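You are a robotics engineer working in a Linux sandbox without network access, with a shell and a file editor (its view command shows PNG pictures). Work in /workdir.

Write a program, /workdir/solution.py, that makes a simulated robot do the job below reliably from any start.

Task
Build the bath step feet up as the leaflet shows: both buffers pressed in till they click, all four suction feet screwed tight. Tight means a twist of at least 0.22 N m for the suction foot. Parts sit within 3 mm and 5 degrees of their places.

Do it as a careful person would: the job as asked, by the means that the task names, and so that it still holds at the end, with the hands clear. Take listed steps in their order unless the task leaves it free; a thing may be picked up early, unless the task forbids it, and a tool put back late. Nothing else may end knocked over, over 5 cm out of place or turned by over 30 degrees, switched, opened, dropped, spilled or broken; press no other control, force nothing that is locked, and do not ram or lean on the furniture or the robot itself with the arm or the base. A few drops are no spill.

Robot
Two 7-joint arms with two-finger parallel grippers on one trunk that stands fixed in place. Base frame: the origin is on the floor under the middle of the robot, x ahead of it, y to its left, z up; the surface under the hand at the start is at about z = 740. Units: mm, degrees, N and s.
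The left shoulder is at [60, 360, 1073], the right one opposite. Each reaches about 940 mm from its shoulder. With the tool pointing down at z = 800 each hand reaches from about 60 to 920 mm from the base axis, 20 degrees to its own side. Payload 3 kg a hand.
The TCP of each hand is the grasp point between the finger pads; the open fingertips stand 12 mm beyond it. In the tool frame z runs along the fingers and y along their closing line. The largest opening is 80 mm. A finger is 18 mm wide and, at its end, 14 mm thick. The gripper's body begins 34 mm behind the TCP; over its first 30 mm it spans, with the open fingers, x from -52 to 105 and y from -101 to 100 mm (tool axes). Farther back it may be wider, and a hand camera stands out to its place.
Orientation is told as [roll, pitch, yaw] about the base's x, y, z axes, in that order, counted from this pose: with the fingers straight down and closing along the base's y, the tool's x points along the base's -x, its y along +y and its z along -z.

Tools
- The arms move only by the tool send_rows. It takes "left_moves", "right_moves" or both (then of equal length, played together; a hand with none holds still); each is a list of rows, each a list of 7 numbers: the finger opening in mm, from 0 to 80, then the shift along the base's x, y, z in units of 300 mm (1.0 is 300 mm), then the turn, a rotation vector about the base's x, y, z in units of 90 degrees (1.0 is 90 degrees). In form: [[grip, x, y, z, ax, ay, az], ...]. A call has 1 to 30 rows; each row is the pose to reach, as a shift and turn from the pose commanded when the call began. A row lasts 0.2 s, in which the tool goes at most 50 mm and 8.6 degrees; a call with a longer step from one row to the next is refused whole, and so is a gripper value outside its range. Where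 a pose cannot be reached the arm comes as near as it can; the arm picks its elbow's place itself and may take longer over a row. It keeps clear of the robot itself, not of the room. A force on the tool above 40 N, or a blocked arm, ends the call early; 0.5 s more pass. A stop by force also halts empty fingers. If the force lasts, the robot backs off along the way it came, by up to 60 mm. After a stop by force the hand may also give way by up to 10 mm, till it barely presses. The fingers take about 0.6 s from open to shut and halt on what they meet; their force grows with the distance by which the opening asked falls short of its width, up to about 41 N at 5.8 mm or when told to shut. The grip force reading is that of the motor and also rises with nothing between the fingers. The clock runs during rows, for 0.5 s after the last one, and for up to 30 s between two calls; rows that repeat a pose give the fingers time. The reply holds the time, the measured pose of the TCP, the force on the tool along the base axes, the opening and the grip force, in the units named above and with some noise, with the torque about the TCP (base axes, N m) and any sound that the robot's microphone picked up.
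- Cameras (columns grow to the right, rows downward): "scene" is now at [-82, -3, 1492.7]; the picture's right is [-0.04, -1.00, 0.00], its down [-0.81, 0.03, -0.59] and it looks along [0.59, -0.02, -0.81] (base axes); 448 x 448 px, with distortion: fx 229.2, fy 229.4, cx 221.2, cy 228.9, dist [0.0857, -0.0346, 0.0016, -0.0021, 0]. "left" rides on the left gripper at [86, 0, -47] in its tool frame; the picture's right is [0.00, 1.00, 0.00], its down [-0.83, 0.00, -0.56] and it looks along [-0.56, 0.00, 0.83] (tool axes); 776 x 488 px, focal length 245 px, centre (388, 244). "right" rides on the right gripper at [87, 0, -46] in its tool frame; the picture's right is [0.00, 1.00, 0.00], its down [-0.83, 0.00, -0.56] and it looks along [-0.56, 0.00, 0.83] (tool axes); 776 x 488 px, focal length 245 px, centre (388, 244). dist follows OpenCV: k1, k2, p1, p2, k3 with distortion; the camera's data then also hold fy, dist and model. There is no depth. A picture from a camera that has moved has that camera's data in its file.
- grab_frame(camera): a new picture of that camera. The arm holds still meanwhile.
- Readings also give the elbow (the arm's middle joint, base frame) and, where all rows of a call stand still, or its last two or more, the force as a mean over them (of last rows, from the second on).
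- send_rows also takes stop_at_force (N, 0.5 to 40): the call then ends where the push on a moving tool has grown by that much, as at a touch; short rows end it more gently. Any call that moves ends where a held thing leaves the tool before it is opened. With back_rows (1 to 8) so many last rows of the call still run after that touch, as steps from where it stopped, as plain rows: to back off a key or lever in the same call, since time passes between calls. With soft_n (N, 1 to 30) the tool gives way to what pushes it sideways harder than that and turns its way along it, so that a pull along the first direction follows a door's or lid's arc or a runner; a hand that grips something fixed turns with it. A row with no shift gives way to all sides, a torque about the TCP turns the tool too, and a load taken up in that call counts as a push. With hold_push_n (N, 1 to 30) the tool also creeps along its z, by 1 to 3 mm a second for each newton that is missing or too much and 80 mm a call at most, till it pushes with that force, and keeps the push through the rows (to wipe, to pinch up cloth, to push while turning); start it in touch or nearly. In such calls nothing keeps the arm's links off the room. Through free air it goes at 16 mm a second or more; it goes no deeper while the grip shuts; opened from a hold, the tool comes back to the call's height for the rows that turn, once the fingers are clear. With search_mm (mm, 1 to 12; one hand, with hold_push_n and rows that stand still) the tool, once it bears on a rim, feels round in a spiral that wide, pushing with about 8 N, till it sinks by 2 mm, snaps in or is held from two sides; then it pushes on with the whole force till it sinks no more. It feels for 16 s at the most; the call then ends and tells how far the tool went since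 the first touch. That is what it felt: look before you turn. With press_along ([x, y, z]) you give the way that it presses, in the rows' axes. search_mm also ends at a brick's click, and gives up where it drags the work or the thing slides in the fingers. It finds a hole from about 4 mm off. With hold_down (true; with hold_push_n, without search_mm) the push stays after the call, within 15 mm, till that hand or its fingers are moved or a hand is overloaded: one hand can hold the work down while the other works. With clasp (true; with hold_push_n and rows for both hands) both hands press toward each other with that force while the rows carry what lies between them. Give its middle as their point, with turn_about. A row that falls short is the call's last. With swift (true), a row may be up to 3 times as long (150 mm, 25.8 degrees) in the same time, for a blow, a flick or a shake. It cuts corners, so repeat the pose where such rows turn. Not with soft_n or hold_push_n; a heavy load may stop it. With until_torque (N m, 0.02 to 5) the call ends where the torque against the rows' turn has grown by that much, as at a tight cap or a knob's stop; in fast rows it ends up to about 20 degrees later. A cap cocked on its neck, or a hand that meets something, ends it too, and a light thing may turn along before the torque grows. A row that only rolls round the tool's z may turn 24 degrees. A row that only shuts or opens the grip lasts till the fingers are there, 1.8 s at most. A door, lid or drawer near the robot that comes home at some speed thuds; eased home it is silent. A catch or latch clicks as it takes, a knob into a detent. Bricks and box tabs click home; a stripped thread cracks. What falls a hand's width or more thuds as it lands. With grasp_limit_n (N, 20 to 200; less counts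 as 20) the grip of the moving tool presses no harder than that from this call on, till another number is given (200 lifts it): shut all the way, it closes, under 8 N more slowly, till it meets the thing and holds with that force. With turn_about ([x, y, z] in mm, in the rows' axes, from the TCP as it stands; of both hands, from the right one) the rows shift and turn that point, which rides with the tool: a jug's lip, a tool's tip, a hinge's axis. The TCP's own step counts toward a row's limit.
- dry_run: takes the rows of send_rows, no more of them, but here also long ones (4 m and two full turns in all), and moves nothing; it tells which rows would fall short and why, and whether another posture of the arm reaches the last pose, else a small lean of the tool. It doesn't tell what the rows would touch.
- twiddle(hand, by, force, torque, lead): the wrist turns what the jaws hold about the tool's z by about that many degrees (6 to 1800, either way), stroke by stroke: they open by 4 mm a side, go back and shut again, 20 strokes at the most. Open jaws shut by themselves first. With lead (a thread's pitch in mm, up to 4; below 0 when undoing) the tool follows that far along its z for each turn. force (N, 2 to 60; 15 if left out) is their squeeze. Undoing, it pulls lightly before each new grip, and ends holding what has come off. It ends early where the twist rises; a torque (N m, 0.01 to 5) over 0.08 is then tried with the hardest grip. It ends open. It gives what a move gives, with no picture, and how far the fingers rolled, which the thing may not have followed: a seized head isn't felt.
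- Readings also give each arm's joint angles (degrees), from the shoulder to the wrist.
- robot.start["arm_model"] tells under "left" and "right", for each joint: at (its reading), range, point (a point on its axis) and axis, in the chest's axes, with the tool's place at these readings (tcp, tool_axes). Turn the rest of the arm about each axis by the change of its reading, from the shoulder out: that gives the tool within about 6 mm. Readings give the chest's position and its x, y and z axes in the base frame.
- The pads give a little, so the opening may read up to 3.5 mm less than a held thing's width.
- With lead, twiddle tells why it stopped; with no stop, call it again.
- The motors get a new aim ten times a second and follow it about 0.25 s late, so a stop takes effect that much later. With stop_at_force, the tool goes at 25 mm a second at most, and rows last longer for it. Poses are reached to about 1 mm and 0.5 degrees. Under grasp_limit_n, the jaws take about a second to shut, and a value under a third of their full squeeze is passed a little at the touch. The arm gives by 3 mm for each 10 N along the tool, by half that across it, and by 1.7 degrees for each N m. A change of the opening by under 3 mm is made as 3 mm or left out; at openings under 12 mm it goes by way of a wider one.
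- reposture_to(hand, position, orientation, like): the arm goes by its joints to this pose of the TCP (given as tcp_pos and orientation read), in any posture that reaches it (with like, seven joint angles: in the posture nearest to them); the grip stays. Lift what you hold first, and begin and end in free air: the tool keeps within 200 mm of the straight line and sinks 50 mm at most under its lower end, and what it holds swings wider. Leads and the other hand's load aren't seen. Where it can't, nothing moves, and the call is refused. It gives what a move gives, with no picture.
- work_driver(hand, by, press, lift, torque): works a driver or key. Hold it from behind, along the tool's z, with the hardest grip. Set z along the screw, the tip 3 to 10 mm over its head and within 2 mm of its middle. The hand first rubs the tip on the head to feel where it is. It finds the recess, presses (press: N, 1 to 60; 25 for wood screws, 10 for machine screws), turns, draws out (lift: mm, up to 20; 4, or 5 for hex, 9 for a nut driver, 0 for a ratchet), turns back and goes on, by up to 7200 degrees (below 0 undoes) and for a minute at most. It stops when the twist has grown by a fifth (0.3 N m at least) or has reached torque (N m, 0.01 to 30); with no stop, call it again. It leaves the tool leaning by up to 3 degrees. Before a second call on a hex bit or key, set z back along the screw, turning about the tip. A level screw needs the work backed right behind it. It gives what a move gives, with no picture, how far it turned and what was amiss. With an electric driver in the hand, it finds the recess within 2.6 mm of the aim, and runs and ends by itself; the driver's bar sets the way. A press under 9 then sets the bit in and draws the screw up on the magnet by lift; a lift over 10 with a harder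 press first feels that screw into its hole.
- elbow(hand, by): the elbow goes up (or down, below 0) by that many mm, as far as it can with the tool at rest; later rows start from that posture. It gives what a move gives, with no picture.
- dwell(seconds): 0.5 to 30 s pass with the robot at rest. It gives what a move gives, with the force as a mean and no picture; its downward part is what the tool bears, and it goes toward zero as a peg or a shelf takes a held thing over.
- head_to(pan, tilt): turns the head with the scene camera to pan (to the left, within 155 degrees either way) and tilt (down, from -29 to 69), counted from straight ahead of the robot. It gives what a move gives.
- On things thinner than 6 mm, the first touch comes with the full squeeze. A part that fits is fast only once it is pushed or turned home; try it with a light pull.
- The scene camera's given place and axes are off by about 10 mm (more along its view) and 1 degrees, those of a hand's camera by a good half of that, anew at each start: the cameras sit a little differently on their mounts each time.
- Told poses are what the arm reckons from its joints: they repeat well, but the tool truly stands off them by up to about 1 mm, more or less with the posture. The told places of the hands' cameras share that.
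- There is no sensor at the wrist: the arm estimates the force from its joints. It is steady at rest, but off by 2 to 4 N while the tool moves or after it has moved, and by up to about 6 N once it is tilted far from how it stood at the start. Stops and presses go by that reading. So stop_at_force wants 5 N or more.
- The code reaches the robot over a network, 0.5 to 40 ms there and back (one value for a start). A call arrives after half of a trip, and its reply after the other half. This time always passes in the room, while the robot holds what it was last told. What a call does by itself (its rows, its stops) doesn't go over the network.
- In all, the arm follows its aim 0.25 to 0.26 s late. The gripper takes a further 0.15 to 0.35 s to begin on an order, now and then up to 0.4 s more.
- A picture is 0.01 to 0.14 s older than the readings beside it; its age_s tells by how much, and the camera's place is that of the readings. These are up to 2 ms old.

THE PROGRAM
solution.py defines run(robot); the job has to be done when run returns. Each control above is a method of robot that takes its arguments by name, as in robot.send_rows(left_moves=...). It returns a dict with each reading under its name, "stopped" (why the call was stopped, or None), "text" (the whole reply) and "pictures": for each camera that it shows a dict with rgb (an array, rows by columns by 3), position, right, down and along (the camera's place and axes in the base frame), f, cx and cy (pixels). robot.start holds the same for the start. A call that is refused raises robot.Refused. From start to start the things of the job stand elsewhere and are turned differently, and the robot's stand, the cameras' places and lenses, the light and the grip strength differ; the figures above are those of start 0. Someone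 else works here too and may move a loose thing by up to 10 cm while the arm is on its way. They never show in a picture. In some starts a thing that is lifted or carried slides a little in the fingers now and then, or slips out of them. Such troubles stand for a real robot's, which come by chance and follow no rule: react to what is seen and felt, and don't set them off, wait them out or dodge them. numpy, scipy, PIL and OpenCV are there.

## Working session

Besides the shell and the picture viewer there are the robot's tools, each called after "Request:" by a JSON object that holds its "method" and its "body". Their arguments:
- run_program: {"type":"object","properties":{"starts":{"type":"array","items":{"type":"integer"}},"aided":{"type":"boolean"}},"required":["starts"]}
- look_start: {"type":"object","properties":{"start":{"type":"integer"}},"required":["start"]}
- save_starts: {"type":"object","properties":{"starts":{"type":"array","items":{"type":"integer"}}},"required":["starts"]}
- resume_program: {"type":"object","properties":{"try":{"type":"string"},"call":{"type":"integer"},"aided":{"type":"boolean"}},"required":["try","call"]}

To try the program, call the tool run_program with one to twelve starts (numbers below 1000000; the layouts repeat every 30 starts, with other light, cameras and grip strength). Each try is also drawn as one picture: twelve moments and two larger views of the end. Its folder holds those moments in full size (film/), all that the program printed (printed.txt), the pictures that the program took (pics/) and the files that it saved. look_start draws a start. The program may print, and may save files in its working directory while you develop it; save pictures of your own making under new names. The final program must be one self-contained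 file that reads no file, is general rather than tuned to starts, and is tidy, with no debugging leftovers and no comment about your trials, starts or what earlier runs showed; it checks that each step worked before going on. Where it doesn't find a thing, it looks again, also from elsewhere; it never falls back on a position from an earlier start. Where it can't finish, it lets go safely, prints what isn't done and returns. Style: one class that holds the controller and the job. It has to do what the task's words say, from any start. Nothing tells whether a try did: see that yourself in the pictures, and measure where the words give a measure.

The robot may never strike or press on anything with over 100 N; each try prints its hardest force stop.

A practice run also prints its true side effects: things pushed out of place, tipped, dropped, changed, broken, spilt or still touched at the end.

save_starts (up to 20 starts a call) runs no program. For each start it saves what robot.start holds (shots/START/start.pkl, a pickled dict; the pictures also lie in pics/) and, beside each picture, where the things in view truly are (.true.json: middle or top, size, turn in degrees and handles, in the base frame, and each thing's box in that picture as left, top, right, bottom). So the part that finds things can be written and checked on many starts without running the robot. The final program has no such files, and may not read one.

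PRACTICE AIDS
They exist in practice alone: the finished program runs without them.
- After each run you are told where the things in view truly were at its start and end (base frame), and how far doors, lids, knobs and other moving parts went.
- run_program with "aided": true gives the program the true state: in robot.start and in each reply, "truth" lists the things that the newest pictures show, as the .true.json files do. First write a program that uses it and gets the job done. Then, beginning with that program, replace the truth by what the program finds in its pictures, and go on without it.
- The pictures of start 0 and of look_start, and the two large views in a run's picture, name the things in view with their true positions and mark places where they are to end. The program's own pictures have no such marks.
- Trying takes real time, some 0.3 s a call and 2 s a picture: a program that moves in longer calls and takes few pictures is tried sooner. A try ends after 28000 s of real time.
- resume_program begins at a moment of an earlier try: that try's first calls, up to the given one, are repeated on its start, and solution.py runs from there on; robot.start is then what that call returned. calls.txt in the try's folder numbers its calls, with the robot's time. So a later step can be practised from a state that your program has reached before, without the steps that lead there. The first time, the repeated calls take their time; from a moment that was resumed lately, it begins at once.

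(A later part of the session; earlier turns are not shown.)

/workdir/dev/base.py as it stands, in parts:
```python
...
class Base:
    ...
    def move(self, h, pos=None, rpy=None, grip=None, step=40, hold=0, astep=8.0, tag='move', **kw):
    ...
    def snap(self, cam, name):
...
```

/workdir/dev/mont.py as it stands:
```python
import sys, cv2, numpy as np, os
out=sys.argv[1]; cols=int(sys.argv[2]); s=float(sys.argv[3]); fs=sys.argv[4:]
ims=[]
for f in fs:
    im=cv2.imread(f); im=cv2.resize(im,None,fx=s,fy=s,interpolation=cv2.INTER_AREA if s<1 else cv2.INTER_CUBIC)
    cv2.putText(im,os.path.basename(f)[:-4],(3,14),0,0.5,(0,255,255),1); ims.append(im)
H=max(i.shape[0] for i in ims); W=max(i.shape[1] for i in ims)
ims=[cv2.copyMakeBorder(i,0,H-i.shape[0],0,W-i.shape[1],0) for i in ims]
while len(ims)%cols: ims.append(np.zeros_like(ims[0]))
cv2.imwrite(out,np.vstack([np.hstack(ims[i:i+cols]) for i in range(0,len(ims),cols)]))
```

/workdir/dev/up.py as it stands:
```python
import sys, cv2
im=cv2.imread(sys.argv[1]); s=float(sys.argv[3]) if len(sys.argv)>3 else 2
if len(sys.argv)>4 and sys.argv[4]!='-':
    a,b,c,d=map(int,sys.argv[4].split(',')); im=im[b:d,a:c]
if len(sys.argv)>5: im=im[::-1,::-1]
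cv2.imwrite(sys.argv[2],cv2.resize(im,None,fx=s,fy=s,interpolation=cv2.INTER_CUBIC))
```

Request:
{"method": "resume_program", "body": {"try": "runs/007_start1", "call": 86, "aided": true}}

```text
start 1: the program ran to its end; ended at 124 s after 7 calls; force stops 0; side effects: none; picture: runs/008_start1/film.png
truly, at the start (base frame, mm): leg tube middle [480.0, 160.0, 777.0], turned -90.0 degrees; spacer middle [630.0, 160.0, 764.0], turned -90.0 degrees; leg tube middle [480.0, 225.0, 777.0], turned -90.0 degrees; spacer middle [630.0, 225.0, 764.0], turned -90.0 degrees; leg tube middle [550.0, 160.0, 777.0], turned -90.0 degrees; spacer middle [700.0, 160.0, 764.0], turned -90.0 degrees; leg tube middle [550.0, 225.0, 777.0], turned -90.0 degrees; spacer middle [700.0, 225.0, 764.0], turned -90.0 degrees; long brace middle [595.0, 353.0, 766.0], turned 0.0 degrees; cross brace middle [650.0, -377.0, 766.0], turned 0.0 degrees; long brace middle [595.0, 287.0, 766.0], turned 0.0 degrees; cross brace middle [650.0, -443.0, 766.0], turned 0.0 degrees; suction foot middle [480.0, -250.0, 769.0], turned -90.0 degrees; suction foot middle [480.0, -335.0, 769.0], turned -90.0 degrees; suction foot middle [570.0, -250.0, 769.0], turned -90.0 degrees; suction foot middle [480.0, -420.0, 769.0], turned -90.0 degrees
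truly, at the end (base frame, mm): leg tube middle [493.0, -160.0, 873.0], turned -34.0 degrees; spacer middle [630.0, 160.0, 764.0], turned -90.0 degrees; leg tube middle [480.0, 225.0, 777.0], turned -90.0 degrees; spacer middle [630.0, 225.0, 764.0], turned -90.0 degrees; leg tube middle [550.0, 160.0, 777.0], turned -90.0 degrees; spacer middle [700.0, 160.0, 764.0], turned -90.0 degrees; leg tube middle [550.0, 225.0, 777.0], turned -90.0 degrees; spacer middle [700.0, 225.0, 764.0], turned -90.0 degrees; long brace middle [595.0, 353.0, 766.0], turned 0.0 degrees; cross brace middle [650.0, -377.0, 766.0], turned 0.0 degrees; long brace middle [595.0, 287.0, 766.0], turned 0.0 degrees; cross brace middle [650.0, -443.0, 766.0], turned 0.0 degrees; suction foot middle [480.0, -250.0, 769.0], turned -90.0 degrees; suction foot middle [480.0, -335.0, 769.0], turned -90.0 degrees; suction foot middle [570.0, -250.0, 769.0], turned -90.0 degrees; suction foot middle [480.0, -420.0, 769.0], turned -90.0 degrees
, 15.3] T [0.16, -0.07, 0.14] open 26.7 38.9 
open left t 122.3 [493.2, -161.1, 898.0] [0.0, -0.4, -44.7] F [-0.1, -0.4, 0.9] T [0.12, -0.01, 0.15] open 39.6 0.2 
 left t 123.9 [493.3, -161.1, 898.1] [0.0, -0.4, -44.7] F [-0.1, -0.2, 1.0] T [0.12, 0.0, 0.15] open 39.6 0.1 
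[{'name': 'leg tube', 'centre': [493.0, -160.0, 873.0], 'size': [28.0, 28.0, 50.0], 'yaw': -34.0, 'tilt': 1, 'foot_top_z': [848.0, 899.0]}, {'name': 'spacer', 'centre': [630.0, 160.0, 764.0], 'size': [28.0, 28.0, 24.0], 'yaw': -90.0, 'tilt': 0, 'foot_top_z': [752.0, 776.0]}, {'name': 'leg tube', 'centre': [480.0, 225.0, 777.0], 'size': [28.0, 28.0, 50.0], 'yaw': -90.0, 'tilt': 0, 'foot_top_z': [752.0, 802.0]}, {'name': 'spacer', 'centre': [630.0, 225.0, 764.0], 'size': [28.0, 28.0, 24.0], 'yaw': -90.0, 'tilt': 0, 'foot_top_z': [752.0, 776.0]}, {'name': 'leg tube', 'centre': [550.0, 160.0, 777.0], 'size': [28.0, 28.0, 50.0], 'yaw': -90.0, 'tilt': 0, 'foot_top_z': [752.0, 802.0]}, {'name': 'spacer', 'centre': [700.0, 160.0, 764.0], 'size': [28.0, 28.0, 24.0], 'yaw': -90.0, 'tilt': 0, 'foot_top_z': [752.0, 776.0]}, {'name': 'leg tube', 'centre': [550.0, 225.0, 777.0], 'size': [28.0, 28.0, 50.0], 'yaw': -90.0, 'tilt': 0, 'foot_top_z': [752.0, 802.0]}, {'name': 'spacer', 'centre': [700.0, 225.0, 764.0], 'size': [28.0, 28.0, 24.0], 'yaw': -90.0, 'tilt': 0, 'foot_top_z': [752.0, 776.0]}, {'name': 'long brace', 'centre': [595.0, 353.0, 766.0], 'size': [260.0, 28.0, 8.0], 'yaw': 0.0, 'tilt': 0, 'foot_top_z': [762.0, 770.0]}, {'name': 'cross brace', 'centre': [650.0, -377.0, 766.0], 'size': [166.0, 28.0, 8.0], 'yaw': 0.0, 'tilt': 0, 'foot_top_z': [762.0, 770.0]}, {'name': 'long brace', 'centre': [595.0, 287.0, 766.0], 'size': [260.0, 28.0, 8.0], 'yaw': 0.0, 'tilt': 0, 'foot_top_z': [762.0, 770.0]}, {'name': 'cross brace', 'centre': [650.0, -443.0, 766.0], 'size': [166.0, 28.0, 8.0], 'yaw': 0.0, 'tilt': 0, 'foot_top_z': [762.0, 770.0]}, {'name': 'suction foot', 'centre': [480.0, -250.0, 769.0], 'size': [50.0, 50.0, 34.0], 'yaw': -90.0, 'tilt': 0, 'foot_top_z': [752.0, 785.0]}, {'name':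 'suction foot', 'centre': [480.0, -335.0, 769.0], 'size': [50.0, 50.0, 34.0], 'yaw': -90.0, 'tilt': 0, 'foot_top_z': [752.0, 785.0]}, {'name': 'suction foot', 'centre': [570.0, -250.0, 769.0], 'size': [50.0, 50.0, 34.0], 'yaw': -90.0, 'tilt': 0, 'foot_top_z': [752.0, 785.0]}, {'name': 'suction foot', 'centre': [480.0, -420.0, 769.0], 'size': [50.0, 50.0, 34.0], 'yaw': -90.0, 'tilt': 0, 'foot_top_z': [752.0, 785.0]}]
```

```bash
cd /workdir; python3 dev/up.py runs/006_start1/hand0.png pics/a.png 6 320,320,500,488 r;  python3 dev/up.py runs/006_start1/hand1.png pics/b.png 6 300,320,480,488 r; python3 dev/mont.py pics/a.png 2 0.8 pics/a.png pics/b.png; cat dev/base.py > solution.py; cat >> solution.py <<'EOF'

def run(robot):
    robot.start.update(robot.dwell(seconds=0.5))
    b = Base(robot)
    L,R='left','right'
    s=(492,-160)
    b.grip[L]=0
    for z in (890,880,870,860,850,840,835,832,830,828,826,824,822,820,818,816):
        b.move(L,[*s,z],step=3,hold=2,tag='z%d'%z)
        if b.last['left_ft_force'][2]>28: break
    b.snap(L,'t0')
    b.move(L,b.last['left_tcp_pos'],hold=1)
    b.move(L,grip=40,tag='open')
    b.move(L,[*s,900],hold=1)
    b.snap(L,'t2')
    print(b.truth[0])
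EOF
```

```text
(no output)
```

Request:
{"method": "resume_program", "body": {"try": "runs/007_start1", "call": 86, "aided": true}}

```text
start 1: the program ran to its end; ended at 139 s after 17 calls; force stops 0; side effects: none; picture: runs/009_start1/film.png
truly, at the start (base frame, mm): leg tube middle [480.0, 160.0, 777.0], turned -90.0 degrees; spacer middle [630.0, 160.0, 764.0], turned -90.0 degrees; leg tube middle [480.0, 225.0, 777.0], turned -90.0 degrees; spacer middle [630.0, 225.0, 764.0], turned -90.0 degrees; leg tube middle [550.0, 160.0, 777.0], turned -90.0 degrees; spacer middle [700.0, 160.0, 764.0], turned -90.0 degrees; leg tube middle [550.0, 225.0, 777.0], turned -90.0 degrees; spacer middle [700.0, 225.0, 764.0], turned -90.0 degrees; long brace middle [595.0, 353.0, 766.0], turned 0.0 degrees; cross brace middle [650.0, -377.0, 766.0], turned 0.0 degrees; long brace middle [595.0, 287.0, 766.0], turned 0.0 degrees; cross brace middle [650.0, -443.0, 766.0], turned 0.0 degrees; suction foot middle [480.0, -250.0, 769.0], turned -90.0 degrees; suction foot middle [480.0, -335.0, 769.0], turned -90.0 degrees; suction foot middle [570.0, -250.0, 769.0], turned -90.0 degrees; suction foot middle [480.0, -420.0, 769.0], turned -90.0 degrees
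truly, at the end (base frame, mm): leg tube middle [492.0, -160.0, 808.0], turned -32.0 degrees; spacer middle [630.0, 160.0, 764.0], turned -90.0 degrees; leg tube middle [480.0, 225.0, 777.0], turned -90.0 degrees; spacer middle [630.0, 225.0, 764.0], turned -90.0 degrees; leg tube middle [550.0, 160.0, 777.0], turned -90.0 degrees; spacer middle [700.0, 160.0, 764.0], turned -90.0 degrees; leg tube middle [550.0, 225.0, 777.0], turned -90.0 degrees; spacer middle [700.0, 225.0, 764.0], turned -90.0 degrees; long brace middle [595.0, 353.0, 766.0], turned 0.0 degrees; cross brace middle [650.0, -377.0, 766.0], turned 0.0 degrees; long brace middle [595.0, 287.0, 766.0], turned 0.0 degrees; cross brace middle [650.0, -443.0, 766.0], turned 0.0 degrees; suction foot middle [480.0, -250.0, 769.0], turned -90.0 degrees; suction foot middle [480.0, -335.0, 769.0], turned -90.0 degrees; suction foot middle [570.0, -250.0, 769.0], turned -90.0 degrees; suction foot middle [480.0, -420.0, 769.0], turned -90.0 degrees
z890 left t 120.9 [492.0, -160.4, 890.3] [0.0, -0.6, -44.6] F [1.4, 0.3, 16.1] T [0.14, -0.07, 0.3] open 26.4 39.2 
z880 left t 122.6 [492.1, -160.3, 880.1] [0.0, -0.5, -44.6] F [1.7, 2.2, 15.1] T [-0.16, 0.1, 0.06] open 26.4 39.4 
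z870 left t 124.3 [492.3, -160.3, 869.9] [0.0, -0.5, -44.6] F [0.7, -0.1, 15.5] T [0.04, -0.03, 0.01] open 26.4 38.7 
z860 left t 126.0 [492.2, -160.2, 860.2] [0.0, -0.5, -44.6] F [0.9, 2.0, 15.5] T [-0.1, 0.0, 0.06] open 26.4 39.9 
z850 left t 127.8 [492.2, -160.2, 849.8] [0.0, -0.5, -44.6] F [0.4, 1.4, 15.4] T [-0.08, 0.01, 0.08] open 26.4 38.9 
z840 left t 129.5 [492.1, -160.2, 840.6] [0.0, -0.5, -44.6] F [1.6, 1.6, 15.2] T [-0.06, 0.03, 0.16] open 26.4 38.9 
z835 left t 130.8 [492.0, -160.3, 834.9] [0.0, -0.5, -44.6] F [0.0, 0.7, 16.0] T [0.06, -0.18, 0.21] open 26.4 38.6 
z832 left t 131.9 [492.1, -160.3, 833.4] [0.0, -0.5, -44.6] F [1.3, 0.6, 18.8] T [0.53, 0.24, 0.2] open 26.4 39.0 
z830 left t 133.1 [492.2, -160.4, 833.4] [0.0, -0.7, -44.6] F [-0.7, 3.4, 23.2] T [0.4, 0.17, 0.25] open 26.4 38.9 
z828 left t 134.2 [492.3, -160.6, 833.4] [0.0, -0.8, -44.6] F [-2.0, 4.5, 24.9] T [-0.22, -0.07, 0.13] open 26.4 39.1 
z826 left t 135.3 [492.4, -160.7, 833.4] [0.0, -1.0, -44.6] F [-4.1, 6.9, 28.6] T [-0.29, -0.2, 0.22] open 26.4 39.1 
open left t 138.1 [492.2, -160.7, 833.5] [0.0, -0.7, -44.7] F [0.2, -1.2, -1.5] T [0.07, 0.07, 0.1] open 40.6 0.0 
{'name': 'leg tube', 'centre': [492.0, -160.0, 808.0], 'size': [28.0, 28.0, 50.0], 'yaw': -32.0, 'tilt': 0, 'foot_top_z': [783.0, 834.0]}
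```

View /workdir/pics/a.png

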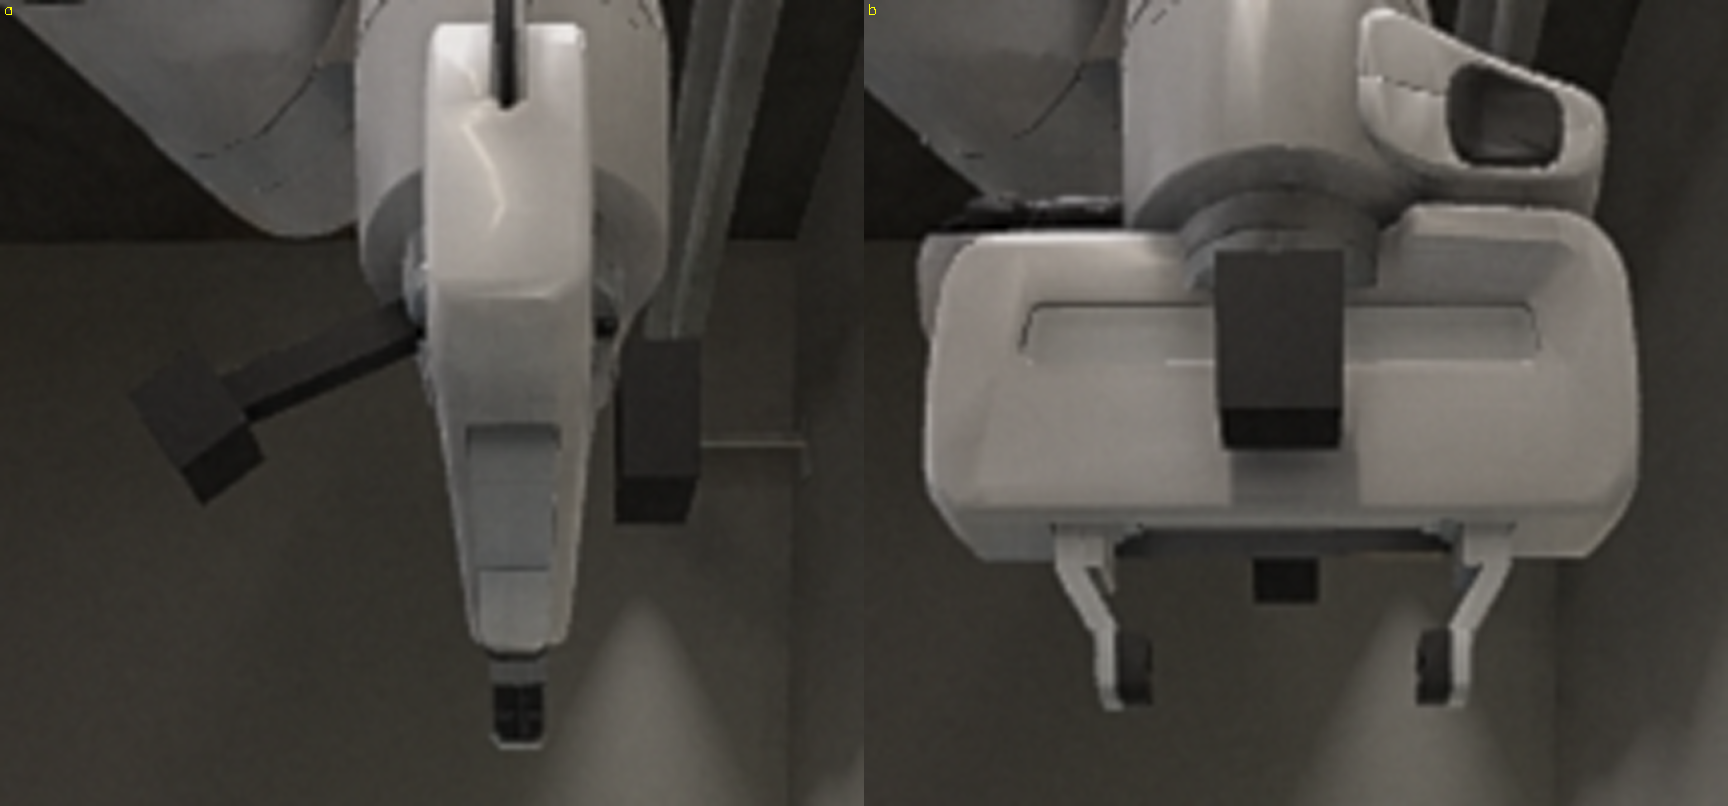

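```bash
cd /workdir; cat > dev/exp_common.py <<'EOF'

def near(b, name, p):
    c = [x for x in b.truth if x['name'] == name]
    return min(c, key=lambda x: np.linalg.norm(np.array(x['centre'][:2]) - p[:2]))

def pick(b, h, name, p, z, yaw, grip, tag, up=940):
    b.move(h,[*p,up],[0,0,yaw],grip=grip)
    for i in range(3):
        b.move(h,[*p,max(z+45,840)],hold=1)
        b.snap(h,tag+'_hover')
        t=near(b,name,np.array(p)); q=t['centre'][:2]
        if np.linalg.norm(np.array(q)-p)<1: break
        print('MOVED',t); p=q
        b.move(h,b.pos[h]*[1,1,0]+[0,0,up]); b.move(h,[*p,up])
    r=b.move(h,[*p,z],hold=1,step=5,stop_at_force=10)
    b.move(h,grip=0,hold=1,tag='shut '+tag)
    b.move(h,[*p,up],hold=1)
    b.snap(h,tag+'_held')

def push(b,h,s,z0,z1,dz=6,lim=30):
    z=z0
    while True:
        z=max(z-dz,z1-16)
        b.move(h,[*s,z],step=4,hold=2,tag='z%d'%z)
        if b.last[h+'_ft_force'][2]>lim or b.last[h+'_tcp_pos'][2]<z1 or z<=z1-16: break
    b.move(h,[*s,b.last[h+'_tcp_pos'][2]],hold=1)
EOF
cat dev/base.py dev/exp_common.py > solution.py; cat >> solution.py <<'EOF'

def run(robot):
    robot.start.update(robot.dwell(seconds=0.5))
    b = Base(robot)
    L,R='left','right'
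    rods=[(492,-160),(628,-160),(492,70),(628,70)]
    for k,(p,s) in enumerate(zip([(480,160),(550,160),(480,225),(550,225)],rods)):
        if k:
            pick(b,L,'leg tube',p,800,-90,46,f't{k}',up=940)
            b.move(L,[*s,940],[0,0,0])
        b.move(L,[*s,924],[0,0,0],hold=2)
        b.snap(L,f't{k}_over')
        push(b,L,s,924,845,20,28)
        b.move(L,grip=46)
        b.move(L,[*s,900],[0,0,0])
        b.move(L,[*s,900],[0,40,90],grip=14,hold=2,tag='tilt')
        b.snap(L,f't{k}_tilt')
        b.move(L,[*s,870],hold=1,step=5,stop_at_force=10)
        push(b,L,s,870,825,12,28)
        b.snap(L,f't{k}_in')
        b.move(L,[*s,900],hold=1)
        b.move(L,[*s,940],[0,0,0])
        b.snap(L,f't{k}_done')
        print(near(b,'leg tube',np.array(s)))
    for k,(p,s) in enumerate([((595,287),(628,-45)),((595,353),(492,-45))]):
        pick(b,L,'long brace',p,768,0,44,f'l{k}',up=920)
        b.move(L,[*s,920],[0,0,-90])
        b.move(L,[*s,882],hold=2)
        b.snap(L,f'l{k}_over')
        push(b,L,s,882,815,6,30)
        b.snap(L,f'l{k}_in')
        b.move(L,grip=44,tag='open')
        b.move(L,[*s,920],hold=1)
        b.snap(L,f'l{k}_done')
        print(near(b,'long brace',np.array(s)))
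EOF
```

```text
(no output)
```

Request:
{"method": "resume_program", "body": {"try": "runs/006_start1", "call": 68, "aided": true}}

```text
start 1: the program ran to its end; ended at 332 s after 167 calls; force stops 6, the hardest at 50 N; side effects: none; picture: runs/010_start1/film.png
truly, at the start (base frame, mm): leg tube middle [480.0, 160.0, 777.0], turned -90.0 degrees; spacer middle [630.0, 160.0, 764.0], turned -90.0 degrees; leg tube middle [480.0, 225.0, 777.0], turned -90.0 degrees; spacer middle [630.0, 225.0, 764.0], turned -90.0 degrees; leg tube middle [550.0, 160.0, 777.0], turned -90.0 degrees; spacer middle [700.0, 160.0, 764.0], turned -90.0 degrees; leg tube middle [550.0, 225.0, 777.0], turned -90.0 degrees; spacer middle [700.0, 225.0, 764.0], turned -90.0 degrees; long brace middle [595.0, 353.0, 766.0], turned 0.0 degrees; cross brace middle [650.0, -377.0, 766.0], turned 0.0 degrees; long brace middle [595.0, 287.0, 766.0], turned 0.0 degrees; cross brace middle [650.0, -443.0, 766.0], turned 0.0 degrees; suction foot middle [480.0, -250.0, 769.0], turned -90.0 degrees; suction foot middle [480.0, -335.0, 769.0], turned -90.0 degrees; suction foot middle [570.0, -250.0, 769.0], turned -90.0 degrees; suction foot middle [480.0, -420.0, 769.0], turned -90.0 degrees
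truly, at the end (base frame, mm): leg tube middle [493.0, -161.0, 791.0], turned 11.0 degrees; spacer middle [630.0, 160.0, 764.0], turned -90.0 degrees; leg tube middle [493.0, 69.0, 791.0], turned 0.0 degrees; spacer middle [630.0, 225.0, 764.0], turned -90.0 degrees; leg tube middle [629.0, -161.0, 791.0], turned 0.0 degrees; spacer middle [700.0, 160.0, 764.0], turned -90.0 degrees; leg tube middle [629.0, 70.0, 791.0], turned 0.0 degrees; spacer middle [700.0, 225.0, 764.0], turned -90.0 degrees; long brace middle [493.0, -45.0, 860.0], turned -90.0 degrees; cross brace middle [650.0, -377.0, 766.0], turned 0.0 degrees; long brace middle [595.0, 289.0, 766.0], turned 0.0 degrees; cross brace middle [650.0, -443.0, 766.0], turned 0.0 degrees; suction foot middle [480.0, -250.0, 769.0], turned -90.0 degrees; suction foot middle [480.0, -335.0, 769.0], turned -90.0 degrees; suction foot middle [570.0, -250.0, 769.0], turned -90.0 degrees; suction foot middle [480.0, -420.0, 769.0], turned -90.0 degrees
, 0.17] open 0.0 31.0 
z864 left t 288.9 [628.3, -44.9, 863.5] [-0.1, 0.2, -90.1] F [-1.3, -0.5, 1.0] T [0.21, 0.08, 0.12] open 0.0 30.6 
z858 left t 290.2 [628.5, -44.9, 857.3] [-0.1, 0.2, -90.1] F [1.0, -0.2, 0.2] T [0.1, 0.07, 0.15] open 0.0 29.8 
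z852 left t 291.5 [628.6, -44.8, 851.6] [-0.1, 0.2, -90.1] F [0.3, 0.2, 0.8] T [0.06, -0.05, 0.12] open 0.0 29.9 
z846 left t 292.8 [628.4, -44.8, 845.7] [-0.1, 0.2, -90.1] F [-1.1, 1.0, 0.7] T [-0.23, -0.18, 0.12] open 0.0 30.5 
z840 left t 294.2 [628.4, -45.6, 839.5] [-0.2, 0.2, -90.1] F [-1.5, 0.0, 1.0] T [-0.15, -0.06, 0.02] open 0.0 30.0 
z834 left t 295.5 [628.4, -45.6, 834.1] [-0.1, 0.2, -90.1] F [1.3, 1.0, 0.7] T [-0.02, 0.21, -0.02] open 0.0 30.2 
z828 left t 296.8 [628.3, -45.6, 827.3] [-0.2, 0.2, -90.1] F [-0.4, -1.4, 1.4] T [0.0, -0.17, 0.07] open 0.0 30.4 
z822 left t 298.1 [628.5, -45.3, 822.0] [-0.2, 0.2, -90.1] F [0.5, 1.1, 0.6] T [-0.13, -0.05, 0.07] open 0.0 30.6 
z816 left t 299.5 [628.3, -45.1, 815.8] [-0.1, 0.2, -90.1] F [1.3, 1.4, 1.7] T [-0.13, 0.08, 0.0] open 0.0 30.9 
z810 left t 300.8 [628.3, -45.1, 809.7] [-0.1, 0.2, -90.1] F [-0.4, 1.0, 0.0] T [-0.05, -0.12, 0.03] open 0.0 30.1 
open left t 302.9 [628.3, -45.1, 809.7] [-0.1, 0.2, -90.1] F [-0.5, 0.9, 0.0] T [-0.04, -0.13, 0.04] open 44.2 0.1 
{'name': 'long brace', 'centre': [595.0, 289.0, 766.0], 'size': [260.0, 28.0, 8.0], 'yaw': 0.0, 'tilt': 0, 'foot_top_z': [762.0, 770.0]}
shut l1 left t 315.1 [595.8, 353.5, 767.6] [-0.1, -0.1, 0.0] F [-0.4, 0.1, -1.5] T [0.13, -0.14, 0.14] open 27.1 39.8 
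z876 left t 322.2 [492.3, -45.0, 875.9] [0.1, -0.1, -89.9] F [0.4, 1.7, -0.2] T [-0.31, -0.08, 0.13] open 27.1 38.7 
z870 left t 323.5 [492.4, -46.0, 870.2] [0.1, -0.2, -90.0] F [1.3, -2.0, 1.4] T [-0.09, 0.08, 0.02] open 27.1 38.8 
z864 left t 324.8 [492.6, -46.1, 863.7] [0.1, -0.1, -89.9] F [-0.2, -2.3, 1.4] T [-0.21, -0.03, 0.21] open 27.1 38.8 
z858 left t 326.1 [492.7, -45.7, 861.7] [0.2, -0.2, -89.9] F [-2.9, -1.9, 8.6] T [-0.18, -0.09, 0.1] open 27.1 39.4 
z852 left t 327.5 [492.8, -45.8, 861.6] [0.4, -0.2, -89.9] F [-4.1, 1.1, 19.7] T [-0.11, -0.08, 0.08] open 27.1 38.4 
z846 left t 328.8 [493.0, -46.0, 861.6] [0.6, -0.3, -89.9] F [-7.9, 4.9, 32.8] T [0.06, -0.08, 0.11] open 27.1 39.2 
open left t 330.9 [492.6, -44.7, 861.6] [0.1, -0.2, -90.0] F [0.7, -0.4, 0.1] T [-0.09, -0.1, 0.01] open 44.2 0.0 
{'name': 'long brace', 'centre': [493.0, -45.0, 860.0], 'size': [260.0, 28.0, 8.0], 'yaw': -90.0, 'tilt': 0, 'foot_top_z': [856.0, 864.0]}
```

```bash
cd /workdir; cut -c1-175 runs/010_start1/printed.txt | awk 'NR<=14 || (NR>=42 && NR<=76)' ;  d=runs/010_start1; python3 dev/mont.py pics/a.png 3 0.8 $d/t1_{over,tilt,in,done}.png $d/l0_{hover,held}.png $d/l1_{hover,held,over,in,done}.png
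```

```text
z904 left t 102.3 [492.3, -160.7, 911.6] [0.0, -0.5, 0.0] F [-0.2, 3.4, 15.6] T [0.15, 0.13, 0.07] open 26.7 38.9 
z884 left t 104.2 [492.4, -160.7, 892.4] [-0.1, -0.5, 0.0] F [-2.1, 2.7, 15.4] T [-0.02, -0.05, 0.04] open 26.7 38.9 
z864 left t 106.2 [492.6, -160.7, 872.3] [-0.1, -0.4, 0.0] F [-2.0, 3.3, 15.0] T [-0.09, -0.08, 0.26] open 26.7 39.2 
z844 left t 108.1 [492.9, -160.5, 852.5] [-0.1, -0.5, 0.0] F [-1.4, 5.7, 16.7] T [0.05, 0.18, 0.05] open 26.7 38.7 
z829 left t 109.8 [492.9, -160.8, 837.2] [-0.1, -0.5, 0.0] F [-1.6, 4.7, 16.5] T [0.07, 0.02, 0.08] open 26.7 38.8 
tilt left t 116.5 [491.5, -159.6, 899.4] [0.0, 39.6, 90.2] F [-1.9, 0.1, 1.1] T [0.17, -0.12, 0.34] open 13.5 0.0 
z858 left t 120.0 [491.6, -160.4, 857.8] [0.0, 39.6, 90.1] F [-2.4, -0.1, 1.6] T [0.1, -0.01, 0.41] open 13.5 0.0 
z846 left t 121.6 [491.6, -160.4, 852.0] [0.0, 39.8, 90.1] F [-3.1, -1.5, 15.4] T [0.35, 0.11, 0.3] open 13.9 1.1 
z834 left t 123.1 [491.8, -160.6, 841.0] [-0.1, 39.8, 90.1] F [-5.5, 0.5, 16.1] T [0.02, -0.14, 0.32] open 13.9 1.0 
z822 left t 124.6 [491.7, -160.5, 830.9] [-0.1, 39.9, 90.0] F [-5.3, 1.8, 21.7] T [0.21, 0.28, 0.2] open 13.9 1.5 
z810 left t 125.8 [493.5, -159.8, 830.7] [-0.2, 40.1, 90.0] F [-0.8, -0.3, 6.4] T [0.31, 0.14, 0.16] open 13.5 0.3 STOP
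    ['stopped in row 4 (left hand): the force on the tool passed its limit at 48 N (the readings are from after the stop)']
z809 left t 127.6 [494.5, -159.6, 831.0] [-0.6, 40.5, 89.7] F [0.4, 0.2, 6.4] T [0.21, 0.11, 0.13] open 13.5 0.1 STOP
    ['stopped in row 7 (left hand): the force on the tool passed its limit at 46 N (the readings are from after the stop)']
z822 left t 218.5 [492.1, 69.5, 830.9] [-0.1, 40.3, 90.0] F [-4.9, 1.5, 29.3] T [-0.02, 0.12, 0.2] open 14.2 0.0 
{'name': 'leg tube', 'centre': [493.0, 69.0, 791.0], 'size': [28.0, 28.0, 50.0], 'yaw': 0.0, 'tilt': 1, 'foot_top_z': [766.0, 817.0]}
shut t3 left t 232.5 [549.0, 224.3, 799.3] [-0.2, 0.0, -89.8] F [-1.0, -0.6, 0.5] T [0.09, -0.04, 0.02] open 27.4 39.1 
z904 left t 240.1 [628.5, 68.6, 909.8] [-0.1, -0.4, -0.4] F [-0.7, -0.3, 11.7] T [0.01, -0.01, 0.0] open 27.4 38.6 
z884 left t 242.1 [629.0, 68.7, 893.1] [0.0, -0.5, -0.4] F [-1.3, 1.8, 19.1] T [0.18, 0.03, 0.2] open 27.4 38.4 
z864 left t 244.0 [629.1, 68.7, 873.1] [0.0, -0.5, -0.4] F [-2.6, 0.7, 17.7] T [0.22, 0.0, 0.1] open 27.4 38.8 
z844 left t 245.9 [629.2, 68.5, 853.0] [-0.1, -0.4, -0.3] F [-0.1, 3.2, 17.4] T [0.04, 0.2, 0.15] open 27.4 38.6 
z829 left t 247.6 [629.5, 68.6, 837.4] [-0.1, -0.4, -0.3] F [-0.8, 2.8, 17.9] T [0.1, 0.1, 0.13] open 27.4 38.9 
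tilt left t 254.6 [627.0, 69.3, 898.8] [0.1, 40.1, 89.9] F [-0.9, 0.0, 0.1] T [0.08, 0.19, 0.23] open 14.2 0.2 
z858 left t 258.1 [627.7, 69.5, 857.2] [0.1, 40.1, 89.9] F [-0.7, 0.2, 1.9] T [0.08, 0.09, 0.21] open 14.2 0.0 
z846 left t 259.6 [628.4, 69.3, 853.5] [-0.3, 40.3, 89.5] F [-3.1, -1.0, 18.4] T [0.08, 0.1, 0.26] open 13.9 0.1 
z834 left t 261.1 [628.4, 69.5, 841.0] [-0.1, 40.3, 89.6] F [-2.2, -0.5, 19.6] T [0.34, 0.13, 0.22] open 13.9 0.0 
z822 left t 262.6 [628.5, 69.6, 830.8] [-0.1, 40.3, 89.6] F [-5.8, 0.5, 21.5] T [0.08, 0.13, 0.25] open 13.9 0.0 
z810 left t 263.8 [630.2, 70.5, 830.8] [-0.1, 40.5, 89.7] F [-3.6, 2.7, 5.4] T [0.17, 0.12, 0.31] open 14.5 1.2 STOP
    ['stopped in row 4 (left hand): the force on the tool passed its limit at 50 N (the readings are from after the stop)']
z809 left t 265.5 [631.9, 70.5, 830.7] [-0.3, 40.8, 89.5] F [-3.2, 1.3, 8.7] T [0.27, 0.08, 0.17] open 14.5 0.6 STOP
    ['stopped in row 6 (left hand): the force on the tool passed its limit at 48 N (the readings are from after the stop)']
{'name': 'leg tube', 'centre': [629.0, 70.0, 791.0], 'size': [28.0, 28.0, 50.0], 'yaw': 0.0, 'tilt': 1, 'foot_top_z': [766.0, 816.0]}
shut l0 left t 279.3 [594.7, 286.9, 767.3] [0.0, 0.0, 0.0] F [-0.5, 0.7, 1.8] T [0.01, -0.01, 0.11] open 27.1 38.7 
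move left t 280.7 [594.4, 286.6, 903.9] [0.0, -0.2, 0.0] F [-1.2, -0.7, 2.1] T [0.11, 0.0, 0.07] open 0.0 30.8 STOP
    ['stopped in row 4 (left hand): the held thing left the tool']
z876 left t 286.2 [628.2, -45.1, 875.7] [-0.1, 0.2, -90.1] F [0.2, 0.2, 1.7] T [-0.11, 0.1, 0.02] open 0.0 30.3 
z870 left t 287.5 [628.2, -45.1, 869.6] [-0.1, 0.2, -90.1] F [-0.5, 1.0, 0.5] T [-0.12, -0.03, 0.17] open 0.0 31.0 
z864 left t 288.9 [628.3, -44.9, 863.5] [-0.1, 0.2, -90.1] F [-1.3, -0.5, 1.0] T [0.21, 0.08, 0.12] open 0.0 30.6 
z858 left t 290.2 [628.5, -44.9, 857.3] [-0.1, 0.2, -90.1] F [1.0, -0.2, 0.2] T [0.1, 0.07, 0.15] open 0.0 29.8 
z852 left t 291.5 [628.6, -44.8, 851.6] [-0.1, 0.2, -90.1] F [0.3, 0.2, 0.8] T [0.06, -0.05, 0.12] open 0.0 29.9 
z846 left t 292.8 [628.4, -44.8, 845.7] [-0.1, 0.2, -90.1] F [-1.1, 1.0, 0.7] T [-0.23, -0.18, 0.12] open 0.0 30.5 
z840 left t 294.2 [628.4, -45.6, 839.5] [-0.2, 0.2, -90.1] F [-1.5, 0.0, 1.0] T [-0.15, -0.06, 0.02] open 0.0 30.0 
z834 left t 295.5 [628.4, -45.6, 834.1] [-0.1, 0.2, -90.1] F [1.3, 1.0, 0.7] T [-0.02, 0.21, -0.02] open 0.0 30.2 
z828 left t 296.8 [628.3, -45.6, 827.3] [-0.2, 0.2, -90.1] F [-0.4, -1.4, 1.4] T [0.0, -0.17, 0.07] open 0.0 30.4 
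z822 left t 298.1 [628.5, -45.3, 822.0] [-0.2, 0.2, -90.1] F [0.5, 1.1, 0.6] T [-0.13, -0.05, 0.07] open 0.0 30.6 
z816 left t 299.5 [628.3, -45.1, 815.8] [-0.1, 0.2, -90.1] F [1.3, 1.4, 1.7] T [-0.13, 0.08, 0.0] open 0.0 30.9 
z810 left t 300.8 [628.3, -45.1, 809.7] [-0.1, 0.2, -90.1] F [-0.4, 1.0, 0.0] T [-0.05, -0.12, 0.03] open 0.0 30.1 
open left t 302.9 [628.3, -45.1, 809.7] [-0.1, 0.2, -90.1] F [-0.5, 0.9, 0.0] T [-0.04, -0.13, 0.04] open 44.2 0.1 
{'name': 'long brace', 'centre': [595.0, 289.0, 766.0], 'size': [260.0, 28.0, 8.0], 'yaw': 0.0, 'tilt': 0, 'foot_top_z': [762.0, 770.0]}
```

View /workdir/pics/a.png

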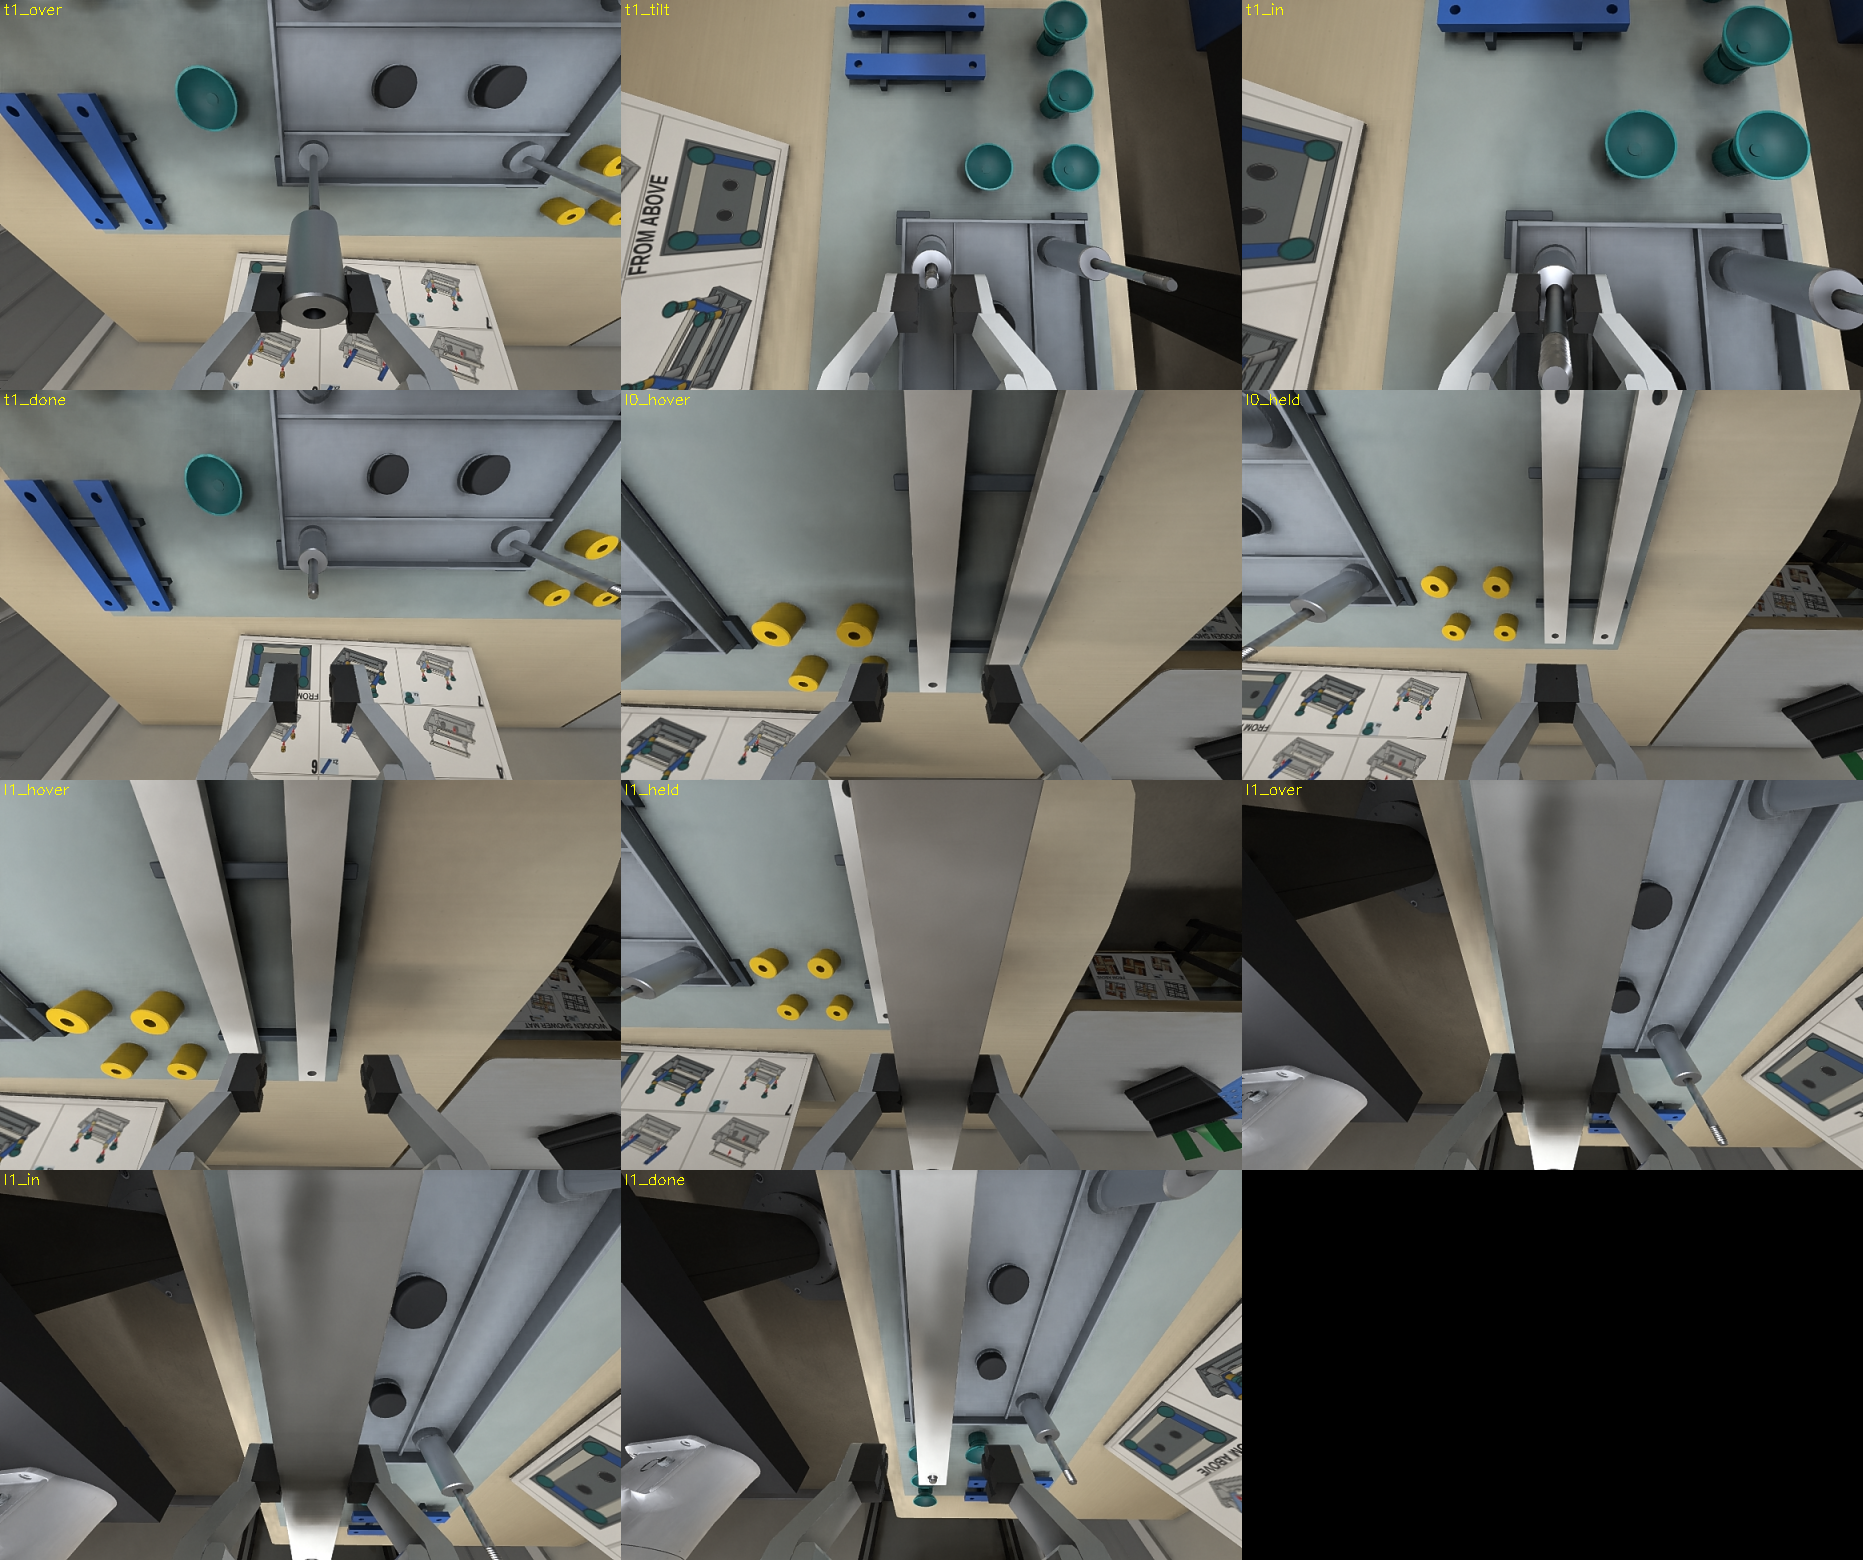

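```bash
cd /workdir; tail -14 runs/010_start1/calls.txt; cat dev/base.py dev/exp_common.py > solution.py; cat >> solution.py <<'EOF'

def run(robot):
    robot.start.update(robot.dwell(seconds=0.5))
    b = Base(robot)
    L,R='left','right'
    b.move(L,[492.5,-45.5,856],[0,0,-90],hold=2,tag='press')
    for dx,dy in [(0,-1),(0,-2),(0,0),(0,1),(0,0),(1,0),(2,0),(1,-1),(-1,-1),(-2,0),(-1,1),(1,1),(0,0)]:
        b.move(L,[492.5+dx,-45.5+dy,856],hold=2,tag='w%d,%d'%(dx,dy))
    for yaw in (0.5,1,-0.5,-1,0):
        b.move(L,rpy=[0,0,-90+yaw],hold=2,tag='yaw%.1f'%yaw)
    b.snap(L,'x')
    print(near(b,'long brace',np.array([492,-45])))
EOF
```

```text
222 319.7 s send_rows
223 320.8 s send_rows
224 320.8 s grab_frame
225 322.2 s send_rows
226 323.5 s send_rows
227 324.8 s send_rows
228 326.1 s send_rows
229 327.5 s send_rows
230 328.8 s send_rows
231 329.7 s send_rows
232 329.8 s grab_frame
233 330.9 s send_rows
234 332.0 s send_rows
235 332.1 s grab_frame
```

Request:
{"method": "resume_program", "body": {"try": "runs/010_start1", "call": 227, "aided": true}}

```text
start 1: the program ran to its end; ended at 348 s after 21 calls; force stops 9, the hardest at 50 N; side effects: none; picture: runs/011_start1/film.png
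truly, at the start (base frame, mm): leg tube middle [480.0, 160.0, 777.0], turned -90.0 degrees; spacer middle [630.0, 160.0, 764.0], turned -90.0 degrees; leg tube middle [480.0, 225.0, 777.0], turned -90.0 degrees; spacer middle [630.0, 225.0, 764.0], turned -90.0 degrees; leg tube middle [550.0, 160.0, 777.0], turned -90.0 degrees; spacer middle [700.0, 160.0, 764.0], turned -90.0 degrees; leg tube middle [550.0, 225.0, 777.0], turned -90.0 degrees; spacer middle [700.0, 225.0, 764.0], turned -90.0 degrees; long brace middle [595.0, 353.0, 766.0], turned 0.0 degrees; cross brace middle [650.0, -377.0, 766.0], turned 0.0 degrees; long brace middle [595.0, 287.0, 766.0], turned 0.0 degrees; cross brace middle [650.0, -443.0, 766.0], turned 0.0 degrees; suction foot middle [480.0, -250.0, 769.0], turned -90.0 degrees; suction foot middle [480.0, -335.0, 769.0], turned -90.0 degrees; suction foot middle [570.0, -250.0, 769.0], turned -90.0 degrees; suction foot middle [480.0, -420.0, 769.0], turned -90.0 degrees
truly, at the end (base frame, mm): leg tube middle [493.0, -160.0, 791.0], turned 11.0 degrees; spacer middle [630.0, 160.0, 764.0], turned -90.0 degrees; leg tube middle [480.0, 226.0, 777.0], turned -89.0 degrees; spacer middle [630.0, 225.0, 764.0], turned -90.0 degrees; leg tube middle [629.0, -160.0, 791.0], turned 0.0 degrees; spacer middle [700.0, 160.0, 764.0], turned -90.0 degrees; leg tube middle [550.0, 225.0, 777.0], turned -90.0 degrees; spacer middle [700.0, 225.0, 764.0], turned -90.0 degrees; long brace middle [595.0, 353.0, 766.0], turned 0.0 degrees; cross brace middle [650.0, -377.0, 766.0], turned 0.0 degrees; long brace middle [630.0, -53.0, 872.0], turned -90.0 degrees; cross brace middle [650.0, -443.0, 766.0], turned 0.0 degrees; suction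 foot middle [480.0, -250.0, 769.0], turned -90.0 degrees; suction foot middle [480.0, -335.0, 769.0], turned -90.0 degrees; suction foot middle [570.0, -250.0, 769.0], turned -90.0 degrees; suction foot middle [480.0, -420.0, 769.0], turned -90.0 degrees
press left t 327.5 [492.5, -45.9, 855.5] [0.0, 0.1, -89.9] F [0.0, 0.3, 1.9] T [-0.09, 0.0, 0.06] open 0.0 29.3 
w0,-1 left t 328.6 [492.3, -46.8, 855.6] [0.0, 0.1, -89.9] F [0.3, 0.7, 1.5] T [-0.07, 0.03, 0.08] open 0.0 29.5 
w0,-2 left t 329.8 [492.3, -47.8, 855.6] [0.0, 0.1, -89.9] F [-0.5, 0.3, -0.5] T [-0.05, -0.12, 0.06] open 0.0 28.8 
w0,0 left t 330.9 [492.4, -45.7, 856.8] [0.0, 0.1, -89.9] F [0.5, -0.6, -0.1] T [0.05, 0.13, 0.14] open 0.0 30.0 
w0,1 left t 332.0 [492.6, -44.7, 856.5] [0.0, 0.1, -89.9] F [0.3, -0.4, -0.8] T [-0.08, 0.06, 0.09] open 0.0 29.0 
w0,0 left t 333.1 [492.4, -45.7, 855.9] [0.0, 0.1, -89.9] F [-0.7, 0.4, -1.5] T [-0.19, -0.12, 0.18] open 0.0 29.0 
w1,0 left t 334.3 [493.4, -45.8, 855.6] [0.0, 0.1, -89.9] F [-0.3, 0.8, -0.8] T [-0.2, -0.07, 0.15] open 0.0 28.7 
w2,0 left t 335.4 [494.5, -45.9, 855.6] [0.0, 0.1, -89.9] F [-0.7, 0.3, -0.2] T [-0.14, -0.07, 0.06] open 0.0 29.1 
w1,-1 left t 336.5 [492.6, -46.9, 855.9] [0.0, 0.1, -89.9] F [-0.3, 0.5, 0.2] T [-0.02, 0.11, -0.05] open 0.0 29.1 
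w-1,-1 left t 337.6 [491.2, -46.5, 855.9] [0.0, 0.1, -89.9] F [0.4, 1.6, 0.4] T [-0.18, 0.11, 0.08] open 0.0 28.9 
w-2,0 left t 338.8 [490.2, -45.3, 856.0] [0.0, 0.1, -89.9] F [-1.2, 0.6, 1.2] T [-0.11, -0.08, 0.01] open 0.0 28.8 
w-1,1 left t 339.9 [491.3, -44.4, 855.9] [0.0, 0.1, -89.9] F [0.1, 0.7, 0.2] T [-0.27, 0.06, 0.11] open 0.0 28.8 
w1,1 left t 341.0 [493.4, -44.7, 855.8] [0.0, 0.1, -89.9] F [0.0, -0.3, 0.4] T [-0.01, 0.04, 0.05] open 0.0 28.8 
w0,0 left t 342.1 [492.3, -45.8, 855.9] [0.0, 0.1, -89.9] F [0.3, 0.8, 0.0] T [-0.1, 0.06, -0.06] open 0.0 29.6 
yaw0.5 left t 343.3 [492.3, -45.7, 855.9] [0.0, 0.1, -89.9] F [0.4, 0.8, 0.0] T [-0.09, 0.08, -0.07] open 0.0 28.7 
yaw1.0 left t 344.4 [492.3, -45.8, 855.9] [0.0, 0.1, -89.4] F [0.1, 1.0, 0.3] T [-0.06, 0.04, -0.2] open 0.0 28.7 
yaw-0.5 left t 345.5 [492.3, -45.8, 855.9] [0.0, 0.1, -90.4] F [0.0, 0.6, -0.5] T [-0.08, -0.09, -0.01] open 0.0 29.6 
yaw-1.0 left t 346.6 [492.3, -45.8, 855.8] [0.0, 0.1, -90.9] F [0.1, -0.6, 0.0] T [0.07, -0.02, 0.02] open 0.0 29.0 
yaw0.0 left t 347.8 [492.3, -45.8, 855.9] [0.0, 0.1, -90.4] F [0.3, 0.5, 0.1] T [-0.1, 0.05, 0.02] open 0.0 29.5 
{'name': 'long brace', 'centre': [630.0, -53.0, 872.0], 'size': [260.0, 28.0, 8.0], 'yaw': -90.0, 'tilt': 0, 'foot_top_z': [868.0, 876.0]}
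```

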